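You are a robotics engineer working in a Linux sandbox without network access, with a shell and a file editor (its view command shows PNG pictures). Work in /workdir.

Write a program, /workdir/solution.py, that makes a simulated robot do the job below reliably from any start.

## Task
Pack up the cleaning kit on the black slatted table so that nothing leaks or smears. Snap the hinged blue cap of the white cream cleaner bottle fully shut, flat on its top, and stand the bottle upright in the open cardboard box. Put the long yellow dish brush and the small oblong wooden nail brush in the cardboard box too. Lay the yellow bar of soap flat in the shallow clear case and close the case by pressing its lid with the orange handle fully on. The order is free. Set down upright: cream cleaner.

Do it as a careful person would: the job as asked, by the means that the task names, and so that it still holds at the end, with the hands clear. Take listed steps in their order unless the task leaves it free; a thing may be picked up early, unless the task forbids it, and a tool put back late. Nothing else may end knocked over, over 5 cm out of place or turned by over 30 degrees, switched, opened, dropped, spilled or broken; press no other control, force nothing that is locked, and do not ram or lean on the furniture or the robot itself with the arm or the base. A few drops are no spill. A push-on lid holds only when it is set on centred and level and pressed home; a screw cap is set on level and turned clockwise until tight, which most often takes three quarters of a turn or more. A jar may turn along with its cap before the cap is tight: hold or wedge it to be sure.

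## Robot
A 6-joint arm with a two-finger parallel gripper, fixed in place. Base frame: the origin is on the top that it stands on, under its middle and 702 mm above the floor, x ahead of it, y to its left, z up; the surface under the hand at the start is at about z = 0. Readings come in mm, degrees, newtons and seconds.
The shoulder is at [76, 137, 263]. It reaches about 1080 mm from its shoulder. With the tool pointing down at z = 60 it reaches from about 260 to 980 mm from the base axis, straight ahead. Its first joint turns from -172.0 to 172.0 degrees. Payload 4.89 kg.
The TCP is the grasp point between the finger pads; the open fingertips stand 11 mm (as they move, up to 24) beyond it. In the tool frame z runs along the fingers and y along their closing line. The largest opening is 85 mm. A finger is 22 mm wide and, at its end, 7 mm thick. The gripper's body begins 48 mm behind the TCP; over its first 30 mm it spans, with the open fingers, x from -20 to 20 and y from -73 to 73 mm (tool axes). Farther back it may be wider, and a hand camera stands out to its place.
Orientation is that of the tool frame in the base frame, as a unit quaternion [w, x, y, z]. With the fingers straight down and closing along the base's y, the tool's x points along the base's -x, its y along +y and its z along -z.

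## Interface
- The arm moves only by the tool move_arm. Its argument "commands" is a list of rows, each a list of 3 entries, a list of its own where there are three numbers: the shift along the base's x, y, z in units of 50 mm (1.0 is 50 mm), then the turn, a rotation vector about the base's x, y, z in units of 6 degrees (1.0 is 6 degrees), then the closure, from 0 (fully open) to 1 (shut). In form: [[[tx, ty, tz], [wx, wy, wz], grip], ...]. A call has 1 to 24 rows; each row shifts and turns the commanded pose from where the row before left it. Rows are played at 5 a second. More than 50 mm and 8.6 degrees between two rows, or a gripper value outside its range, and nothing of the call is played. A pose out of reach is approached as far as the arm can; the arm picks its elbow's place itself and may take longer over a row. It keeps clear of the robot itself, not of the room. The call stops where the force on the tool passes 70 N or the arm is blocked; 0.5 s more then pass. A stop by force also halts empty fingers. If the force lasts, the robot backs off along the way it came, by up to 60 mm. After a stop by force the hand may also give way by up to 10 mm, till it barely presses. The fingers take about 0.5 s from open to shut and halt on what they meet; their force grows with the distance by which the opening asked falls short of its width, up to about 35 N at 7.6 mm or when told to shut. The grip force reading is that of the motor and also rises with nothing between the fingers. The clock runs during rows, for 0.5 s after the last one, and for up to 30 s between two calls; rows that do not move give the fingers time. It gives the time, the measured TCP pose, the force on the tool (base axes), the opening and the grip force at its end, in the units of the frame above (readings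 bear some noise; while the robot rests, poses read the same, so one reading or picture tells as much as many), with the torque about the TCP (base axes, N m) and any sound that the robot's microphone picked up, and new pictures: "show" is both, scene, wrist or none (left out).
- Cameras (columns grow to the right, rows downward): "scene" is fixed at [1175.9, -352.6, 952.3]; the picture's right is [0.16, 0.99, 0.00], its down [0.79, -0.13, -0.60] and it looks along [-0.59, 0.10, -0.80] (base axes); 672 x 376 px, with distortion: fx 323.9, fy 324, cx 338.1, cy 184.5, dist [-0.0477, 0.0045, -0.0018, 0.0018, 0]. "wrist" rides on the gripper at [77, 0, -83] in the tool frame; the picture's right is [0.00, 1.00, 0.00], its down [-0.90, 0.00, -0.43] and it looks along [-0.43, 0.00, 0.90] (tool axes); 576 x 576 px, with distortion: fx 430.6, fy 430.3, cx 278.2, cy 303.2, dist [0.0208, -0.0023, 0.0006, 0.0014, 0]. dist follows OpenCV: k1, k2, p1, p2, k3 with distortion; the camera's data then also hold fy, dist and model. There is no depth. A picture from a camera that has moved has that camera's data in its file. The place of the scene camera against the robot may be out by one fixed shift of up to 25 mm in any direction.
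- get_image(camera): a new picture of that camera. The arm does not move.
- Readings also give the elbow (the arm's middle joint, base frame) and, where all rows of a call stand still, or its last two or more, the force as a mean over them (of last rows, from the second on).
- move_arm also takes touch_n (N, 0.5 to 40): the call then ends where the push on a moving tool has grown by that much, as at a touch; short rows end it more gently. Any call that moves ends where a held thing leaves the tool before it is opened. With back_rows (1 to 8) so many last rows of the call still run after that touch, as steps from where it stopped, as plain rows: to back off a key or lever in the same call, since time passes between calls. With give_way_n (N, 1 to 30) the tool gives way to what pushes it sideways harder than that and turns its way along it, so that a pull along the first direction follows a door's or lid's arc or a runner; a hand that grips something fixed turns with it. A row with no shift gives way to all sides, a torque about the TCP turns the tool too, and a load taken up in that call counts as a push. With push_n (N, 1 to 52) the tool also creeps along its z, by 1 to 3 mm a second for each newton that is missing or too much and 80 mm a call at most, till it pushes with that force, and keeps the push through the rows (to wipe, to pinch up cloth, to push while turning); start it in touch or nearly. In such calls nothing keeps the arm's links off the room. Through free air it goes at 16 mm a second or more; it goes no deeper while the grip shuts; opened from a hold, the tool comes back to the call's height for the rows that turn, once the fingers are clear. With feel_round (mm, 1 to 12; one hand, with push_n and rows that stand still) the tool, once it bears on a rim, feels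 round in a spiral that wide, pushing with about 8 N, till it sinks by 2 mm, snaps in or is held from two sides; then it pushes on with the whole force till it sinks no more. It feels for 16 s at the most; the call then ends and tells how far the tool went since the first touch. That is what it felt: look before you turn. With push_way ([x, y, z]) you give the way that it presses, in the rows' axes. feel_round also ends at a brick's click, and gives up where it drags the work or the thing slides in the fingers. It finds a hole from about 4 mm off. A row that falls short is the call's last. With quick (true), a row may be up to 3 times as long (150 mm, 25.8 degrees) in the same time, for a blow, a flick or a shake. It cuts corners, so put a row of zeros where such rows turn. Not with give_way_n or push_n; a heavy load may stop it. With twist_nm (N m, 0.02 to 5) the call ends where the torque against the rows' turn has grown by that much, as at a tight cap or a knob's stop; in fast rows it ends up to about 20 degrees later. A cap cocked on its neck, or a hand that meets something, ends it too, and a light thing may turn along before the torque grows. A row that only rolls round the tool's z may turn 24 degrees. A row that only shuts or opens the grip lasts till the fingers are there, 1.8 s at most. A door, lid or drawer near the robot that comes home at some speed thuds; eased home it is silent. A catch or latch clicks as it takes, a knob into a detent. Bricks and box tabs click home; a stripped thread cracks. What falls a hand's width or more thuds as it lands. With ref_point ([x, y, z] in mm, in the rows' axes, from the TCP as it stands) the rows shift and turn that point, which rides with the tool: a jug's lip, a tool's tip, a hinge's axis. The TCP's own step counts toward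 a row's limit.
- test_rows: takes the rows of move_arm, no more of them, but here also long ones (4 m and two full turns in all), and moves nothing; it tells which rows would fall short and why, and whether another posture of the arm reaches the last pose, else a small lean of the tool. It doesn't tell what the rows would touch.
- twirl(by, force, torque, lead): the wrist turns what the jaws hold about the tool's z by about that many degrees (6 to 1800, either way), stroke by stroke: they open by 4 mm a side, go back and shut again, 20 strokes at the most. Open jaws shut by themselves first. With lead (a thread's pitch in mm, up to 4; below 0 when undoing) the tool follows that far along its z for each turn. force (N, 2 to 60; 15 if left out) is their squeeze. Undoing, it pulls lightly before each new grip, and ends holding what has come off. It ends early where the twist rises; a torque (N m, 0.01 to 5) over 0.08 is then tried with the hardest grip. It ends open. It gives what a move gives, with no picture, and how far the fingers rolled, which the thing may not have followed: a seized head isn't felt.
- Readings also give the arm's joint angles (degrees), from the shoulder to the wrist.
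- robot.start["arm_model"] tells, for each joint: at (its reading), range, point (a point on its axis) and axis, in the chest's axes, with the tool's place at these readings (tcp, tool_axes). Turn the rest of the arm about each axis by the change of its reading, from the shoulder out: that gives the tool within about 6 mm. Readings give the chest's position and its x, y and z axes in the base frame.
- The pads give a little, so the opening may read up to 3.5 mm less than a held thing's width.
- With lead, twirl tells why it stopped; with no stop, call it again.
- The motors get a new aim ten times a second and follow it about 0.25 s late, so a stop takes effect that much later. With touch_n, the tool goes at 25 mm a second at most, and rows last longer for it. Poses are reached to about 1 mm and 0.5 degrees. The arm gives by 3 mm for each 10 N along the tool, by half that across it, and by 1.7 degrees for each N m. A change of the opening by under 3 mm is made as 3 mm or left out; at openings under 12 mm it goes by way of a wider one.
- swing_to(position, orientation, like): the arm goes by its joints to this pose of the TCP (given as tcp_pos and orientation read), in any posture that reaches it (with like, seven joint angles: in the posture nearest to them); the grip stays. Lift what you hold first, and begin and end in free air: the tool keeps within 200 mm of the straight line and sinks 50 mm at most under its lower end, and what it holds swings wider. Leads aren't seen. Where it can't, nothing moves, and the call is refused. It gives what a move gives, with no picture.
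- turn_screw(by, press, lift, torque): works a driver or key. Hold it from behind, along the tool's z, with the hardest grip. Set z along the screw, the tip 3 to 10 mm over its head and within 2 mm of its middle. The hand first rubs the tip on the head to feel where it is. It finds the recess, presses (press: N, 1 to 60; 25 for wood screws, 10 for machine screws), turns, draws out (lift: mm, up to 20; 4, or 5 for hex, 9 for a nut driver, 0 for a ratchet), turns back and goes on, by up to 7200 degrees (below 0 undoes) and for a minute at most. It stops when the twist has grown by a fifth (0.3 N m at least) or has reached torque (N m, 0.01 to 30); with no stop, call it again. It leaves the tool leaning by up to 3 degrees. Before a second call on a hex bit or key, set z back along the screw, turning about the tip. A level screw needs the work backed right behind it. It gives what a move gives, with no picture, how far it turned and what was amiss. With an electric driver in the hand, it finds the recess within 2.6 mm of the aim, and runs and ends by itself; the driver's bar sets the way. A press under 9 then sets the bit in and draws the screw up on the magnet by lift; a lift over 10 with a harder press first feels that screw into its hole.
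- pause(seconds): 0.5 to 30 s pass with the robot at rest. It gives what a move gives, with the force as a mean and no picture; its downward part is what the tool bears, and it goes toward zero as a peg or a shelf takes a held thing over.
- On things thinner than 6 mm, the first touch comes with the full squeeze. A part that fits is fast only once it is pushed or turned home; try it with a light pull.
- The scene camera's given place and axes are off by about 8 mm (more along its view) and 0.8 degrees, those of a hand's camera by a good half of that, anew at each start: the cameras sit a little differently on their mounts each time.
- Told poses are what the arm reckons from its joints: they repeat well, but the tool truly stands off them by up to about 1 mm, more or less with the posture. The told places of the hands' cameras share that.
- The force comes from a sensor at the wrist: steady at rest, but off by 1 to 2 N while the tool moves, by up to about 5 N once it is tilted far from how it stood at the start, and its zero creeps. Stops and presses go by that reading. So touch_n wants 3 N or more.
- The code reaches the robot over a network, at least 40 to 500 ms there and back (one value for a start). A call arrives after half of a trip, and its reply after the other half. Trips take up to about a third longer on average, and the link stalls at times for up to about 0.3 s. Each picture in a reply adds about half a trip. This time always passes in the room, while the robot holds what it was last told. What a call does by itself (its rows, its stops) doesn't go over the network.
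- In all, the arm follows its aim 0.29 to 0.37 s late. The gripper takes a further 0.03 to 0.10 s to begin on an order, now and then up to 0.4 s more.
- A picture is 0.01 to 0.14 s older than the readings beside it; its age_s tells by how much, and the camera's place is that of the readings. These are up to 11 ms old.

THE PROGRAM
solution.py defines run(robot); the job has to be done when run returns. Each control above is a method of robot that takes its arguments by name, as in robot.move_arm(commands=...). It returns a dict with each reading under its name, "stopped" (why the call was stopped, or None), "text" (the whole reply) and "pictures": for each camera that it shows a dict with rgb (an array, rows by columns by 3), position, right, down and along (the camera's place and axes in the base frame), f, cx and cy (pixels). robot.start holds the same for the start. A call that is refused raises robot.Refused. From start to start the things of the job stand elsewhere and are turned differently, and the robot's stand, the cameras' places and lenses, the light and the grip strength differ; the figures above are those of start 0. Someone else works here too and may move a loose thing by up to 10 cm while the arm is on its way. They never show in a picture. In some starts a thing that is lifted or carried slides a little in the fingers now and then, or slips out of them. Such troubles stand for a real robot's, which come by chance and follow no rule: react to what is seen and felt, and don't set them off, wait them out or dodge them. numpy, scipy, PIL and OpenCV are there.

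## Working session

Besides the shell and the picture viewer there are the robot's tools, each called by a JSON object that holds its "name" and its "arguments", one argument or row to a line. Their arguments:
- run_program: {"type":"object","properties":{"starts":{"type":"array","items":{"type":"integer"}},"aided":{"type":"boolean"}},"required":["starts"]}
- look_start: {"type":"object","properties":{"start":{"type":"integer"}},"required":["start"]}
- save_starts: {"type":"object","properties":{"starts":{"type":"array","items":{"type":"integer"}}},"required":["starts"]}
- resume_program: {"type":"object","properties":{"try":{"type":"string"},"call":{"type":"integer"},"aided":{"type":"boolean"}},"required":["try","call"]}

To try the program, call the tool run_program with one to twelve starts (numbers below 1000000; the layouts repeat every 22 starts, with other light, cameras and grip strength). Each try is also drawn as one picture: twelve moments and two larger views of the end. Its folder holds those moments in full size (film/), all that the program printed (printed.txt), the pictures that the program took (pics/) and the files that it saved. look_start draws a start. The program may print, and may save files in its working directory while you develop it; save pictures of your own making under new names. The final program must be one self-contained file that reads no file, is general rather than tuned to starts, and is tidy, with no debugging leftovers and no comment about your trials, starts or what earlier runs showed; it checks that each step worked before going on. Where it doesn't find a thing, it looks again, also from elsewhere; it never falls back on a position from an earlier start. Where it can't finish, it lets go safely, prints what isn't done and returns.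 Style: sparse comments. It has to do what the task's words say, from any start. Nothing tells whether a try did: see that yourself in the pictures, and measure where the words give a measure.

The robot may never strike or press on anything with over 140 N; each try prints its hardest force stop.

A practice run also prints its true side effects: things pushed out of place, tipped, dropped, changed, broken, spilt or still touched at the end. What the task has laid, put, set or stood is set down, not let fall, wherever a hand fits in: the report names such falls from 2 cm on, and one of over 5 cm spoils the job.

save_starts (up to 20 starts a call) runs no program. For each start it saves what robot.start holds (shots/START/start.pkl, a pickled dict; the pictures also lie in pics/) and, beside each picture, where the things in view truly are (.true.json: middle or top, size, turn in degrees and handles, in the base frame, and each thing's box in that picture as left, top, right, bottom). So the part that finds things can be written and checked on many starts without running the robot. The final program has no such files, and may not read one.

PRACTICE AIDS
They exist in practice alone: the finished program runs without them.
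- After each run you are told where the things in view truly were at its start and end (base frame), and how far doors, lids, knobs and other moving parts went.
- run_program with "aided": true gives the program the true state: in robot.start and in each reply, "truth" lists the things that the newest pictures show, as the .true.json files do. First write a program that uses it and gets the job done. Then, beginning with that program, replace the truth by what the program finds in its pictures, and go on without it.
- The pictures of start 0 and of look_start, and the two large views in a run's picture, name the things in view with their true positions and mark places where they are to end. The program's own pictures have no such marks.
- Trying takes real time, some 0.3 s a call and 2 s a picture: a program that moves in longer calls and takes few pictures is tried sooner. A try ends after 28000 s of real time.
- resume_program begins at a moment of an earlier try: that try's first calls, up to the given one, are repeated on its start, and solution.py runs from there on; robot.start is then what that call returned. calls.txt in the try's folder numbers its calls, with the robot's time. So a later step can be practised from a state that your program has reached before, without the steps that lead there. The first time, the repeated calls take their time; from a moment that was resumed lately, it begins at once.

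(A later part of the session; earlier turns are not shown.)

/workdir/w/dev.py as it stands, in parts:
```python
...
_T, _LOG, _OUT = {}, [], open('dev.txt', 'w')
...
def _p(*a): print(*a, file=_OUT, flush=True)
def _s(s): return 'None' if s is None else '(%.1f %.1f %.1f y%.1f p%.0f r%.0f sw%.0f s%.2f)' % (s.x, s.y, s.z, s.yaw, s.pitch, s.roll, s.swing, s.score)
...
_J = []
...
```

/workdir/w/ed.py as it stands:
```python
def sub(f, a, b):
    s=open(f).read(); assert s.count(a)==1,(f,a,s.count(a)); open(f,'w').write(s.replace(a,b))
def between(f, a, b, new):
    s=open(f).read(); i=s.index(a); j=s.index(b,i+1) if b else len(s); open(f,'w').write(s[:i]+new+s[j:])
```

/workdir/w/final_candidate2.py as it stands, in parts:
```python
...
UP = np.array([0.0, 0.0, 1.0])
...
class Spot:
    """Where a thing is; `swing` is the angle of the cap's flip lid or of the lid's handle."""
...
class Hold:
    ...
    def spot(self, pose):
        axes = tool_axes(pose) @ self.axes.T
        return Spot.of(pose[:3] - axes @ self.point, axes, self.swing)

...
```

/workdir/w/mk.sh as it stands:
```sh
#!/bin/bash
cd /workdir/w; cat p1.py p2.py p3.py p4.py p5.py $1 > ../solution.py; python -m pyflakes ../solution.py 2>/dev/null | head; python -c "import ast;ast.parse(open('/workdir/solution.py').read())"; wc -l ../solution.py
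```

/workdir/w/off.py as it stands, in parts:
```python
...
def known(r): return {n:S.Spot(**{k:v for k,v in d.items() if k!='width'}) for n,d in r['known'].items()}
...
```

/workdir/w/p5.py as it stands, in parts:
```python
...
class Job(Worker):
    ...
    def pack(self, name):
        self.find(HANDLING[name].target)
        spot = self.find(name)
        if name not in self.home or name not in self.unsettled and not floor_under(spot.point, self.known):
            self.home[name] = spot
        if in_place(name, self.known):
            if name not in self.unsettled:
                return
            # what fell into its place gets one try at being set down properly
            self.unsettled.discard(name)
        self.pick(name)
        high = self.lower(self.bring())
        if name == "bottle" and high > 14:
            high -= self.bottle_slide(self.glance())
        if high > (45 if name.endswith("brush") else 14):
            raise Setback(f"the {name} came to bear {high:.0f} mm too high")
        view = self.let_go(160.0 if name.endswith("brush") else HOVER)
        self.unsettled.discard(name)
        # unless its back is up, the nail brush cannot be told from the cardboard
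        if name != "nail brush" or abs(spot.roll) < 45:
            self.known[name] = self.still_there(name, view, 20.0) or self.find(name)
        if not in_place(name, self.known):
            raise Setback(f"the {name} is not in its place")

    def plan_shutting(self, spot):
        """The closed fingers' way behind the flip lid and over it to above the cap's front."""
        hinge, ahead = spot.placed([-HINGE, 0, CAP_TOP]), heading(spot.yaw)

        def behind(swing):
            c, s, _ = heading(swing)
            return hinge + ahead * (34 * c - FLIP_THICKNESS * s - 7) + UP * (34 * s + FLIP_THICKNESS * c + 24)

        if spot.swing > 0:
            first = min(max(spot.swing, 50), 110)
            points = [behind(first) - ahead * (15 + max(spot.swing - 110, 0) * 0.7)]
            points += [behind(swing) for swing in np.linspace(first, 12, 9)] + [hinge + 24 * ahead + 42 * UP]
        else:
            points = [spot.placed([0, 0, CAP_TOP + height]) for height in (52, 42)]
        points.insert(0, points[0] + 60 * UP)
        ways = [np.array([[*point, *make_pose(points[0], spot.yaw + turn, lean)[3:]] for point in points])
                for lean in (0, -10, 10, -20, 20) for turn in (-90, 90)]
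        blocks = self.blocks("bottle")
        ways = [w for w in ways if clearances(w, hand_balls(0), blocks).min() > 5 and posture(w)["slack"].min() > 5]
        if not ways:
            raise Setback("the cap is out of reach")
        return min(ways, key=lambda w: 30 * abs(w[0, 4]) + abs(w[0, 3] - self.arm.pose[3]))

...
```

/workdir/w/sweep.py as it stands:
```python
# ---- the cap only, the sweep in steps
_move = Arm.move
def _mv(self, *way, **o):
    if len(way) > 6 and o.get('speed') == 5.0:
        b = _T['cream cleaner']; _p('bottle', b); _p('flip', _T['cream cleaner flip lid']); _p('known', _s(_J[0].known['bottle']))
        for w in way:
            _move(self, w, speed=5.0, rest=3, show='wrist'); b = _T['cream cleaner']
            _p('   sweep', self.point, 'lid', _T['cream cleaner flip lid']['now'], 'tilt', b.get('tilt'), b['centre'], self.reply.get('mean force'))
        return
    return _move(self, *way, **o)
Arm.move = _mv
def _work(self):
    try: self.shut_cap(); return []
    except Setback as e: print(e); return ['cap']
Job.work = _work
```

{"name": "run_program", "arguments": {
  "starts": [96,74],
  "aided": true
}}

```text
start 96: the program ran to its end; ended at 124 s after 46 calls; force stops 0; side effects: none; picture: runs/033_start96/film.png
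truly, at the start (base frame, mm): cream cleaner flip lid middle [389.0, 5.0, 224.0], turned to 110.0 degrees (shut 0.0, open 150.0); cream cleaner middle [393.0, -25.0, 103.0], turned 7.0 degrees; carton top [763.0, -19.0, 6.0], turned 128.0 degrees; dish brush middle [165.0, -373.0, 20.0], turned 141.0 degrees; dispatch carton middle [764.0, -16.0, 65.0], turned 128.0 degrees; nail brush middle [356.0, -281.0, 17.0], turned 54.0 degrees; bar of soap middle [496.0, -174.0, 15.0], turned 72.0 degrees; clear case top [672.0, -318.0, 4.0], turned -45.0 degrees; clear case middle [672.0, -318.0, 17.0], turned -45.0 degrees
truly, at the end (base frame, mm): cream cleaner flip lid middle [393.0, -26.0, 210.0], turned to -0.0 degrees (shut 0.0, open 150.0); cream cleaner middle [393.0, -25.0, 103.0], turned 7.0 degrees; carton top [763.0, -19.0, 6.0], turned 128.0 degrees; dish brush middle [165.0, -373.0, 20.0], turned 141.0 degrees; dispatch carton middle [764.0, -16.0, 65.0], turned 128.0 degrees; nail brush middle [356.0, -281.0, 17.0], turned 54.0 degrees; bar of soap middle [496.0, -174.0, 15.0], turned 72.0 degrees; clear case top [672.0, -318.0, 4.0], turned -45.0 degrees; clear case middle [672.0, -318.0, 17.0], turned -45.0 degrees; flat brush middle [340.0, 57.0, 13.0], turned 34.0 degrees; flat brush sleeve middle [338.0, 55.0, 8.0]; sauce ladle sleeve middle [236.0, 45.0, 7.0]; laundry brush middle [363.0, 167.0, 36.0], turned 50.0 degrees; laundry brush sleeve middle [362.0, 165.0, 16.0]; laundry brush middle [364.0, 169.0, 12.0], turned 47.0 degrees
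truly, parts that move: cream cleaner flip lid turns from 0 (shut) to 150 (open) degrees: 110 at the start, -0 to 113.1 on the way, -0 at the end
The cleaning kit is packed.

start 74: the program ran to its end; ended at 122 s after 45 calls; force stops 0; side effects: none; picture: runs/033_start74/film.png
truly, at the start (base frame, mm): cream cleaner flip lid middle [389.0, 5.0, 224.0], turned to 110.0 degrees (shut 0.0, open 150.0); cream cleaner middle [393.0, -25.0, 103.0], turned 7.0 degrees; carton top [763.0, -19.0, 6.0], turned 128.0 degrees; dish brush middle [165.0, -373.0, 20.0], turned 141.0 degrees; dispatch carton middle [764.0, -16.0, 65.0], turned 128.0 degrees; nail brush middle [356.0, -281.0, 17.0], turned 54.0 degrees; bar of soap middle [496.0, -174.0, 15.0], turned 72.0 degrees; clear case top [672.0, -318.0, 4.0], turned -45.0 degrees; clear case middle [672.0, -318.0, 17.0], turned -45.0 degrees
truly, at the end (base frame, mm): cream cleaner flip lid middle [393.0, -26.0, 210.0], turned to -0.0 degrees (shut 0.0, open 150.0); cream cleaner middle [393.0, -25.0, 103.0], turned 7.0 degrees; dish brush middle [165.0, -373.0, 20.0], turned 141.0 degrees; dispatch carton middle [764.0, -16.0, 65.0], turned 128.0 degrees; nail brush middle [356.0, -281.0, 17.0], turned 54.0 degrees; bar of soap middle [496.0, -174.0, 15.0], turned 72.0 degrees; clear case top [672.0, -318.0, 4.0], turned -45.0 degrees; clear case middle [672.0, -318.0, 17.0], turned -45.0 degrees; flat brush middle [340.0, 57.0, 13.0], turned 34.0 degrees; flat brush sleeve middle [338.0, 55.0, 8.0]; sauce ladle sleeve middle [236.0, 45.0, 7.0]; laundry brush middle [363.0, 167.0, 36.0], turned 50.0 degrees; laundry brush sleeve middle [362.0, 165.0, 16.0]
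truly, parts that move: cream cleaner flip lid turns from 0 (shut) to 150 (open) degrees: 110 at the start, -0 to 110 on the way, -0 at the end
The cleaning kit is packed.
```

```bash
cd /workdir/w && cp final_candidate2.py ../solution.py; for d in ../runs/033_*; do echo "== $d"; cut -c1-420 $d/dev.txt; done
```

```text
== ../runs/033_start74
#9 t38 take_stock [ 3.8  3.  -0.1 -0.   0.1 -0.3] box 0.92 bottle 0.94 lid 0.85 soap 0.86 dish brush 0.90 nail brush 0.87 case 0.88
#10 t54 search bottle (393.2 -26.0 0.0 y-82.4 p-0 r-0 sw110 s0.98) err[ 0.2 -1.   0. ] 
#12 t60 still_there bottle True d=[ 0.4 -1. ] dyaw 1.2 s0.96 err[ 0.2 -1.   0. ]
#14 t66 still_there bottle True d=[ 0.4 -1.1] dyaw 1.4 s0.95 err[ 0.2 -1.   0. ]
bottle {'name': 'cream cleaner', 'centre': [393.0, -25.0, 103.0], 'size': [80.0, 46.0, 205.0], 'yaw': 7.0, 'tilt': 0, 'foot_top_z': [0.0, 205.0]}
flip {'name': 'cream cleaner flip lid', 'centre': [389.0, 5.0, 224.0], 'handles': [[389.0, 9.0, 246.0]], 'moves': 'turns', 'axis': [-0.99, -0.13, 0.0], 'pivot': [391.0, -6.0, 207.0], 'now': 110.0, 'shut_open': [0.0, 150.0]}
known (393.2 -26.0 0.0 y-82.4 p-0 r-0 sw110 s0.98)
   sweep [386.7  19.9 260.6] lid 109.3 tilt 1 [393.0, -27.0, 103.0] [-0.1, 0.82, 1.17]
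   sweep [387.8  13.  263.8] lid 92.2 tilt 0 [393.0, -25.0, 103.0] [-0.36, 0.82, 2.41]
   sweep [389.6   5.3 265.2] lid 83.7 tilt 0 [393.0, -25.0, 103.0] [-0.68, 0.25, 1.17]
   sweep [389.7  -1.1 265.2] lid 74.9 tilt 0 [393.0, -25.0, 103.0] [-0.16, 0.08, 0.25]
   sweep [390.8  -8.3 265.3] lid 63.7 tilt 0 [393.0, -25.0, 103.0] [-0.22, 0.5, -0.04]
   sweep [391.6 -16.3 262. ] lid 50.2 tilt 0 [393.0, -25.0, 103.0] [-0.15, 0.2, 0.07]
   sweep [392.8 -21.6 258.4] lid 39.6 tilt 0 [393.0, -25.0, 103.0] [-0.18, 0.14, 0.32]
   sweep [393.7 -27.2 252.8] lid 26.8 tilt 0 [393.0, -25.0, 103.0] [0.19, 0.16, 0.52]
   sweep [393.7 -31.4 246.6] lid 14.0 tilt 0 [393.0, -25.0, 103.0] [0.11, 0.23, 0.35]
   sweep [393.7 -29.8 248.6] lid 14.0 tilt 0 [393.0, -25.0, 103.0] [0.04, 0.19, 0.25]
      #31 ['heard: click']  [394.5 -30.7 238.5] open 0.0
#34 t102 press snapped True z 238.6
#37 t110 search bottle (393.1 -26.1 0.0 y100.0 p-0 r-0 sw0 s0.86) err[ 0.1 -1.1  0. ] 
#37 t110 shut_cap DONE height 7.5 T[393.0, -25.0, 103.0] y7.0 t0 cap-0.0
cpu 18 pictures 13
== ../runs/033_start96
#10 t41 take_stock [ 3.1 -0.2 -0.6 -0.1 -0.2 -0.5] box 0.93 bottle 0.94 lid 0.90 soap 0.85 dish brush 0.88 nail brush 0.87 case 0.86
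#11 t58 search bottle (393.4 -26.6 0.0 y-82.6 p-0 r-0 sw109 s0.97) err[ 0.4 -1.6  0. ] 
#13 t63 still_there bottle True d=[-0.7 -0.6] dyaw 1.8 s0.96 err[ 0.4 -1.6  0. ]
#15 t69 still_there bottle True d=[-0.7 -0.7] dyaw 1.6 s0.94 err[ 0.4 -1.6  0. ]
bottle {'name': 'cream cleaner', 'centre': [393.0, -25.0, 103.0], 'size': [80.0, 46.0, 205.0], 'yaw': 7.0, 'tilt': 0, 'foot_top_z': [0.0, 205.0]}
flip {'name': 'cream cleaner flip lid', 'centre': [389.0, 5.0, 224.0], 'handles': [[389.0, 9.0, 246.0]], 'moves': 'turns', 'axis': [-0.99, -0.13, 0.0], 'pivot': [391.0, -6.0, 207.0], 'now': 110.0, 'shut_open': [0.0, 150.0]}
known (393.4 -26.6 0.0 y-82.6 p-0 r-0 sw109 s0.97)
      moved cream cleaner [393.0, -25.0, 103.0] -> [394.0, -29.0, 103.0] 7.0 7.0 t 2 tcp [387.   19.  260.3]
   sweep [387.   19.  260.3] lid 113.1 tilt 2 [394.0, -29.0, 103.0] [0.08, 1.05, 1.58]
      moved cream cleaner [394.0, -29.0, 103.0] -> [393.0, -25.0, 103.0] 7.0 7.0 t 0 tcp [388.2  11.9 264.5]
   sweep [388.2  11.9 264.5] lid 90.1 tilt 0 [393.0, -25.0, 103.0] [0.48, 1.12, 2.76]
   sweep [389.5   6.  265.6] lid 81.3 tilt 0 [393.0, -25.0, 103.0] [-0.14, 0.45, 2.1]
   sweep [389.8  -2.5 265.5] lid 71.2 tilt 0 [393.0, -25.0, 103.0] [0.86, 0.41, 1.0]
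   sweep [391.3  -9.7 264.7] lid 61.6 tilt 0 [393.0, -25.0, 103.0] [0.52, 0.89, 0.7]
   sweep [392.6 -15.9 261.9] lid 50.3 tilt 0 [393.0, -25.0, 103.0] [0.87, 1.05, 0.68]
   sweep [392.2 -22.7 258.2] lid 38.2 tilt 0 [393.0, -25.0, 103.0] [1.12, 0.79, 0.89]
   sweep [393.4 -28.1 252.8] lid 25.7 tilt 0 [393.0, -25.0, 103.0] [0.9, 0.58, 0.84]
   sweep [393.8 -30.9 246.7] lid 13.9 tilt 0 [393.0, -25.0, 103.0] [1.1, 0.13, 0.77]
   sweep [394.9 -30.9 248.8] lid 13.9 tilt 0 [393.0, -25.0, 103.0] [1.37, 0.58, 0.23]
      #32 ['heard: click']  [394.1 -31.7 239. ] open 0.0
#35 t104 press snapped True z 239.1
#38 t112 search bottle (393.3 -26.5 0.0 y105.0 p-0 r-0 sw0 s0.87) err[ 0.3 -1.5  0. ] 
#38 t112 shut_cap DONE height 8.0 T[393.0, -25.0, 103.0] y7.0 t0 cap-0.0
cpu 18 pictures 13
```

```bash
cd /workdir/w && python - <<'E'
from ed import sub
sub('p5.py','''            points = [behind(first) - ahead * (15 + max(spot.swing - 110, 0) * 0.7)]
''','''            # the fingers rise as they meet the lid's edge, else it jams on them and the bottle tips
            points = [behind(first) - (ahead + 0.9 * UP) * (17 + max(spot.swing - 110, 0) * 0.5)]
''')
sub('p5.py','''            self.home[name] = spot
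        if in_place''','''            self.home[name] = Spot(spot.x, spot.y, spot.yaw)
        if in_place''')
sub('sweep.py','''_p('bottle', b); _p('flip', _T['cream cleaner flip lid']); _p('known', _s(_J[0].known['bottle']))
        for w in way:''','''way = list(way)
        for w in [(self.pose + 2 * way[0]) / 3] + way[:3]:''')
sub('sweep.py','''        return
    return''','''        way = way[3:]
    return''')
E
./mk.sh "dev.py sweep.py"
```

```text
1780 ../solution.py
```

{"name": "run_program", "arguments": {
  "starts": [96,74,99,63,80],
  "aided": true
}}

```text
start 96: the program ran to its end; ended at 117 s after 41 calls; force stops 0; side effects: none; picture: runs/034_start96/film.png
truly, at the start (base frame, mm): cream cleaner flip lid middle [389.0, 5.0, 224.0], turned to 110.0 degrees (shut 0.0, open 150.0); cream cleaner middle [393.0, -25.0, 103.0], turned 7.0 degrees; carton top [763.0, -19.0, 6.0], turned 128.0 degrees; dish brush middle [165.0, -373.0, 20.0], turned 141.0 degrees; dispatch carton middle [764.0, -16.0, 65.0], turned 128.0 degrees; nail brush middle [356.0, -281.0, 17.0], turned 54.0 degrees; bar of soap middle [496.0, -174.0, 15.0], turned 72.0 degrees; clear case top [672.0, -318.0, 4.0], turned -45.0 degrees; clear case middle [672.0, -318.0, 17.0], turned -45.0 degrees
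truly, at the end (base frame, mm): cream cleaner flip lid middle [393.0, -26.0, 210.0], turned to -0.0 degrees (shut 0.0, open 150.0); cream cleaner middle [393.0, -25.0, 103.0], turned 7.0 degrees; carton top [763.0, -19.0, 6.0], turned 128.0 degrees; dish brush middle [165.0, -373.0, 20.0], turned 141.0 degrees; dispatch carton middle [764.0, -16.0, 65.0], turned 128.0 degrees; nail brush middle [356.0, -281.0, 17.0], turned 54.0 degrees; bar of soap middle [496.0, -174.0, 15.0], turned 72.0 degrees; clear case top [672.0, -318.0, 4.0], turned -45.0 degrees; clear case middle [672.0, -318.0, 17.0], turned -45.0 degrees; flat brush middle [340.0, 57.0, 13.0], turned 34.0 degrees; flat brush sleeve middle [338.0, 55.0, 8.0]; sauce ladle sleeve middle [236.0, 45.0, 7.0]; laundry brush middle [363.0, 167.0, 36.0], turned 50.0 degrees; laundry brush sleeve middle [362.0, 165.0, 16.0]; laundry brush middle [364.0, 169.0, 12.0], turned 47.0 degrees
truly, parts that move: cream cleaner flip lid turns from 0 (shut) to 150 (open) degrees: 110 at the start, -0 to 110 on the way, -0 at the end
The cleaning kit is packed.

start 74: the program ran to its end; ended at 114 s after 40 calls; force stops 0; side effects: none; picture: runs/034_start74/film.png
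truly, at the start (base frame, mm): cream cleaner flip lid middle [389.0, 5.0, 224.0], turned to 110.0 degrees (shut 0.0, open 150.0); cream cleaner middle [393.0, -25.0, 103.0], turned 7.0 degrees; carton top [763.0, -19.0, 6.0], turned 128.0 degrees; dish brush middle [165.0, -373.0, 20.0], turned 141.0 degrees; dispatch carton middle [764.0, -16.0, 65.0], turned 128.0 degrees; nail brush middle [356.0, -281.0, 17.0], turned 54.0 degrees; bar of soap middle [496.0, -174.0, 15.0], turned 72.0 degrees; clear case top [672.0, -318.0, 4.0], turned -45.0 degrees; clear case middle [672.0, -318.0, 17.0], turned -45.0 degrees
truly, at the end (base frame, mm): cream cleaner flip lid middle [393.0, -26.0, 210.0], turned to -0.0 degrees (shut 0.0, open 150.0); cream cleaner middle [393.0, -25.0, 103.0], turned 7.0 degrees; dish brush middle [165.0, -373.0, 20.0], turned 141.0 degrees; dispatch carton middle [764.0, -16.0, 65.0], turned 128.0 degrees; nail brush middle [356.0, -281.0, 17.0], turned 54.0 degrees; bar of soap middle [496.0, -174.0, 15.0], turned 72.0 degrees; clear case top [672.0, -318.0, 4.0], turned -45.0 degrees; clear case middle [672.0, -318.0, 17.0], turned -45.0 degrees; flat brush middle [340.0, 57.0, 13.0], turned 34.0 degrees; flat brush sleeve middle [338.0, 55.0, 8.0]; sauce ladle sleeve middle [236.0, 45.0, 7.0]; laundry brush middle [363.0, 167.0, 36.0], turned 50.0 degrees; laundry brush sleeve middle [362.0, 165.0, 16.0]
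truly, parts that move: cream cleaner flip lid turns from 0 (shut) to 150 (open) degrees: 110 at the start, -0 to 110 on the way, -0 at the end
The cleaning kit is packed.

start 99: the program ran to its end; ended at 110 s after 41 calls; force stops 0; side effects: none; picture: runs/034_start99/film.png
truly, at the start (base frame, mm): cream cleaner flip lid middle [653.0, -70.0, 224.0], turned to 110.0 degrees (shut 0.0, open 150.0); cream cleaner middle [682.0, -61.0, 103.0], turned 106.0 degrees; carton top [972.0, -136.0, 6.0], turned -38.0 degrees; dish brush middle [465.0, -486.0, 20.0], turned 84.0 degrees; dispatch carton middle [972.0, -140.0, 65.0], turned -38.0 degrees; nail brush middle [412.0, -296.0, 17.0], turned 136.0 degrees; bar of soap middle [574.0, -218.0, 15.0], turned -176.0 degrees; clear case top [808.0, -340.0, 4.0], turned -32.0 degrees; clear case middle [808.0, -340.0, 17.0], turned -32.0 degrees
truly, at the end (base frame, mm): cream cleaner flip lid middle [683.0, -61.0, 210.0], turned to -0.0 degrees (shut 0.0, open 150.0); cream cleaner middle [682.0, -61.0, 103.0], turned 106.0 degrees; carton top [972.0, -136.0, 6.0], turned -38.0 degrees; dish brush middle [465.0, -486.0, 20.0], turned 84.0 degrees; dispatch carton middle [972.0, -140.0, 65.0], turned -38.0 degrees; nail brush middle [412.0, -296.0, 17.0], turned 136.0 degrees; bar of soap middle [574.0, -218.0, 15.0], turned -176.0 degrees; clear case top [808.0, -340.0, 4.0], turned -32.0 degrees; clear case middle [808.0, -340.0, 17.0], turned -32.0 degrees; flat brush middle [482.0, -14.0, 13.0], turned 34.0 degrees; flat brush sleeve middle [479.0, -15.0, 8.0]; flat brush middle [479.0, -15.0, 4.0], turned 33.0 degrees; laundry brush middle [505.0, 96.0, 36.0], turned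 50.0 degrees; laundry brush sleeve middle [503.0, 94.0, 16.0]; shoe brush middle [655.0, 169.0, 11.0], turned 35.0 degrees; laundry brush middle [506.0, 99.0, 12.0], turned 47.0 degrees
truly, parts that move: cream cleaner flip lid turns from 0 (shut) to 150 (open) degrees: 110 at the start, -0 to 110 on the way, -0 at the end
The cleaning kit is packed.

start 63: the program ran to its end; ended at 124 s after 41 calls; force stops 0; side effects: none; picture: runs/034_start63/film.png
truly, at the start (base frame, mm): cream cleaner flip lid middle [692.0, -4.0, 224.0], turned to 110.0 degrees (shut 0.0, open 150.0); cream cleaner middle [680.0, -32.0, 103.0], turned -22.0 degrees; dish brush middle [321.0, -294.0, 20.0], turned 124.0 degrees; dispatch carton middle [947.0, -159.0, 65.0], turned -45.0 degrees; nail brush middle [709.0, -258.0, 17.0], turned -30.0 degrees; bar of soap middle [506.0, -323.0, 15.0], turned 106.0 degrees; clear case top [853.0, -428.0, 4.0], turned 118.0 degrees; clear case middle [853.0, -428.0, 17.0], turned 118.0 degrees
truly, at the end (base frame, mm): cream cleaner flip lid middle [680.0, -33.0, 210.0], turned to -0.0 degrees (shut 0.0, open 150.0); cream cleaner middle [680.0, -32.0, 103.0], turned -22.0 degrees; carton top [948.0, -155.0, 6.0], turned -45.0 degrees; dish brush middle [321.0, -294.0, 20.0], turned 124.0 degrees; dispatch carton middle [947.0, -159.0, 65.0], turned -45.0 degrees; nail brush middle [709.0, -258.0, 17.0], turned -30.0 degrees; bar of soap middle [506.0, -323.0, 15.0], turned 106.0 degrees; clear case top [853.0, -428.0, 4.0], turned 118.0 degrees; clear case middle [853.0, -428.0, 17.0], turned 118.0 degrees; flat brush middle [482.0, -14.0, 13.0], turned 34.0 degrees; laundry brush middle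 [505.0, 96.0, 36.0], turned 50.0 degrees; flat brush sleeve middle [479.0, -15.0, 8.0]; shoe brush sleeve middle [640.0, 178.0, 12.0]; laundry brush sleeve middle [503.0, 94.0, 16.0]
truly, parts that move: cream cleaner flip lid turns from 0 (shut) to 150 (open) degrees: 110 at the start, -0 to 110 on the way, -0 at the end
The cleaning kit is packed.

start 80: the program ran to its end; ended at 115 s after 42 calls; force stops 0; side effects: none; picture: runs/034_start80/film.png
truly, at the start (base frame, mm): cream cleaner flip lid middle [572.0, -114.0, 224.0], turned to 110.0 degrees (shut 0.0, open 150.0); cream cleaner middle [549.0, -95.0, 103.0], turned -130.0 degrees; carton top [955.0, -136.0, 6.0], turned 42.0 degrees; dish brush middle [297.0, -318.0, 20.0], turned 125.0 degrees; dispatch carton middle [959.0, -137.0, 65.0], turned 42.0 degrees; nail brush middle [483.0, -473.0, 17.0], turned 169.0 degrees; bar of soap middle [492.0, -250.0, 15.0], turned 120.0 degrees; clear case top [813.0, -400.0, 4.0], turned 132.0 degrees; clear case middle [813.0, -400.0, 17.0], turned 132.0 degrees
truly, at the end (base frame, mm): cream cleaner flip lid middle [549.0, -95.0, 210.0], turned to -0.0 degrees (shut 0.0, open 150.0); cream cleaner middle [549.0, -95.0, 103.0], turned -130.0 degrees; carton top [955.0, -136.0, 6.0], turned 42.0 degrees; dish brush middle [297.0, -318.0, 20.0], turned 125.0 degrees; dispatch carton middle [959.0, -137.0, 65.0], turned 42.0 degrees; nail brush middle [483.0, -473.0, 17.0], turned 169.0 degrees; bar of soap middle [492.0, -250.0, 15.0], turned 120.0 degrees; clear case top [813.0, -400.0, 4.0], turned 132.0 degrees; clear case middle [813.0, -400.0, 17.0], turned 132.0 degrees; flat brush middle [482.0, -14.0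, 13.0], turned 34.0 degrees; flat brush sleeve middle [479.0, -15.0, 8.0]; laundry brush middle [505.0, 96.0, 36.0], turned 50.0 degrees; sauce ladle sleeve middle [377.0, -25.0, 7.0]; laundry brush sleeve middle [503.0, 94.0, 16.0]
truly, parts that move: cream cleaner flip lid turns from 0 (shut) to 150 (open) degrees: 110 at the start, -0 to 110 on the way, -0 at the end
The cleaning kit is packed.
```

```bash
cd /workdir/w && ./mk.sh; for d in ../runs/034_*; do echo "== $d"; grep -E "sweep|shut_cap|moved" $d/dev.txt | cut -c1-130; done
```

```text
1689 ../solution.py
== ../runs/034_start63
   sweep [699.3  16.3 254.8] lid 106.2 tilt 0 [680.0, -32.0, 103.0] [-0.3, -0.56, 0.5]
   sweep [696.9   9.9 260.3] lid 97.4 tilt 0 [680.0, -32.0, 103.0] [-0.48, -0.26, 0.6]
   sweep [693.8   4.8 263. ] lid 89.3 tilt 0 [680.0, -32.0, 103.0] [0.12, 0.0, 0.74]
   sweep [691.6  -2.2 266.2] lid 86.1 tilt 0 [680.0, -32.0, 103.0] [0.03, -0.09, -0.2]
#33 t111 shut_cap DONE height 7.2 T[680.0, -32.0, 103.0] y-22.0 t0 cap-0.0
== ../runs/034_start74
   sweep [385.7  25.2 254.8] lid 105.6 tilt 0 [393.0, -25.0, 103.0] [0.14, 0.05, -0.11]
   sweep [386.9  19.  260.8] lid 97.0 tilt 0 [393.0, -25.0, 103.0] [-0.09, 0.13, 0.0]
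   sweep [388.1  12.6 263.2] lid 88.5 tilt 0 [393.0, -25.0, 103.0] [-0.26, 0.18, 0.14]
   sweep [389.    6.4 265.7] lid 83.9 tilt 0 [393.0, -25.0, 103.0] [0.35, 0.37, 0.11]
#32 t103 shut_cap DONE height 7.5 T[393.0, -25.0, 103.0] y7.0 t0 cap-0.0
== ../runs/034_start80
   sweep [ 587.4 -128.8  254.5] lid 106.6 tilt 0 [549.0, -95.0, 103.0] [0.47, -0.01, -0.01]
   sweep [ 583.2 -125.5  259.8] lid 99.1 tilt 0 [549.0, -95.0, 103.0] [0.02, 0.7, -0.05]
   sweep [ 578.2 -120.7  263.9] lid 90.5 tilt 0 [549.0, -95.0, 103.0] [0.33, 0.0, -0.13]
   sweep [ 572.5 -115.6  265.5] lid 80.7 tilt 0 [549.0, -95.0, 103.0] [0.31, 0.13, 0.4]
#34 t103 shut_cap DONE height 7.4 T[549.0, -95.0, 103.0] y-130.0 t0 cap-0.0
== ../runs/034_start96
   sweep [385.7  25.5 254.9] lid 106.6 tilt 0 [393.0, -25.0, 103.0] [0.58, 0.48, 0.3]
   sweep [387.3  20.1 260.5] lid 99.6 tilt 0 [393.0, -25.0, 103.0] [0.71, 0.64, 0.54]
   sweep [387.7  13.5 264.2] lid 90.4 tilt 0 [393.0, -25.0, 103.0] [0.58, 0.62, 0.56]
   sweep [389.    5.5 265.4] lid 79.4 tilt 0 [393.0, -25.0, 103.0] [0.34, 0.37, 0.75]
#33 t106 shut_cap DONE height 7.8 T[393.0, -25.0, 103.0] y7.0 t0 cap-0.0
== ../runs/034_start99
   sweep [631.6 -76.1 255.3] lid 107.9 tilt 0 [682.0, -61.0, 103.0] [-0.13, -0.43, 0.13]
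   sweep [638.2 -74.8 259.8] lid 99.0 tilt 0 [682.0, -61.0, 103.0] [-0.58, -0.49, 0.42]
   sweep [643.3 -72.9 263.6] lid 93.6 tilt 0 [682.0, -61.0, 103.0] [-0.38, -0.41, -0.07]
   sweep [650.3 -70.7 265.5] lid 87.4 tilt 0 [682.0, -61.0, 103.0] [-0.93, -0.28, 0.18]
#33 t100 shut_cap DONE height 7.2 T[682.0, -61.0, 103.0] y106.0 t0 cap-0.0
```

```bash
cd /workdir/w && cp ../solution.py final_candidate3.py; md5sum ../solution.py; grep -cE "open\(|pickle|truth|development" ../solution.py; diff final_candidate2.py final_candidate3.py
```

```text
e0d75bc29e7dad1bfdf4f8bc5c9ca3c8  ../solution.py
0
1510c1510
<             self.home[name] = spot
---
>             self.home[name] = Spot(spot.x, spot.y, spot.yaw)
1540c1540,1541
<             points = [behind(first) - ahead * (15 + max(spot.swing - 110, 0) * 0.7)]
---
>             # the fingers rise as they meet the lid's edge, else it jams on them and the bottle tips
>             points = [behind(first) - (ahead + 0.9 * UP) * (17 + max(spot.swing - 110, 0) * 0.5)]
```

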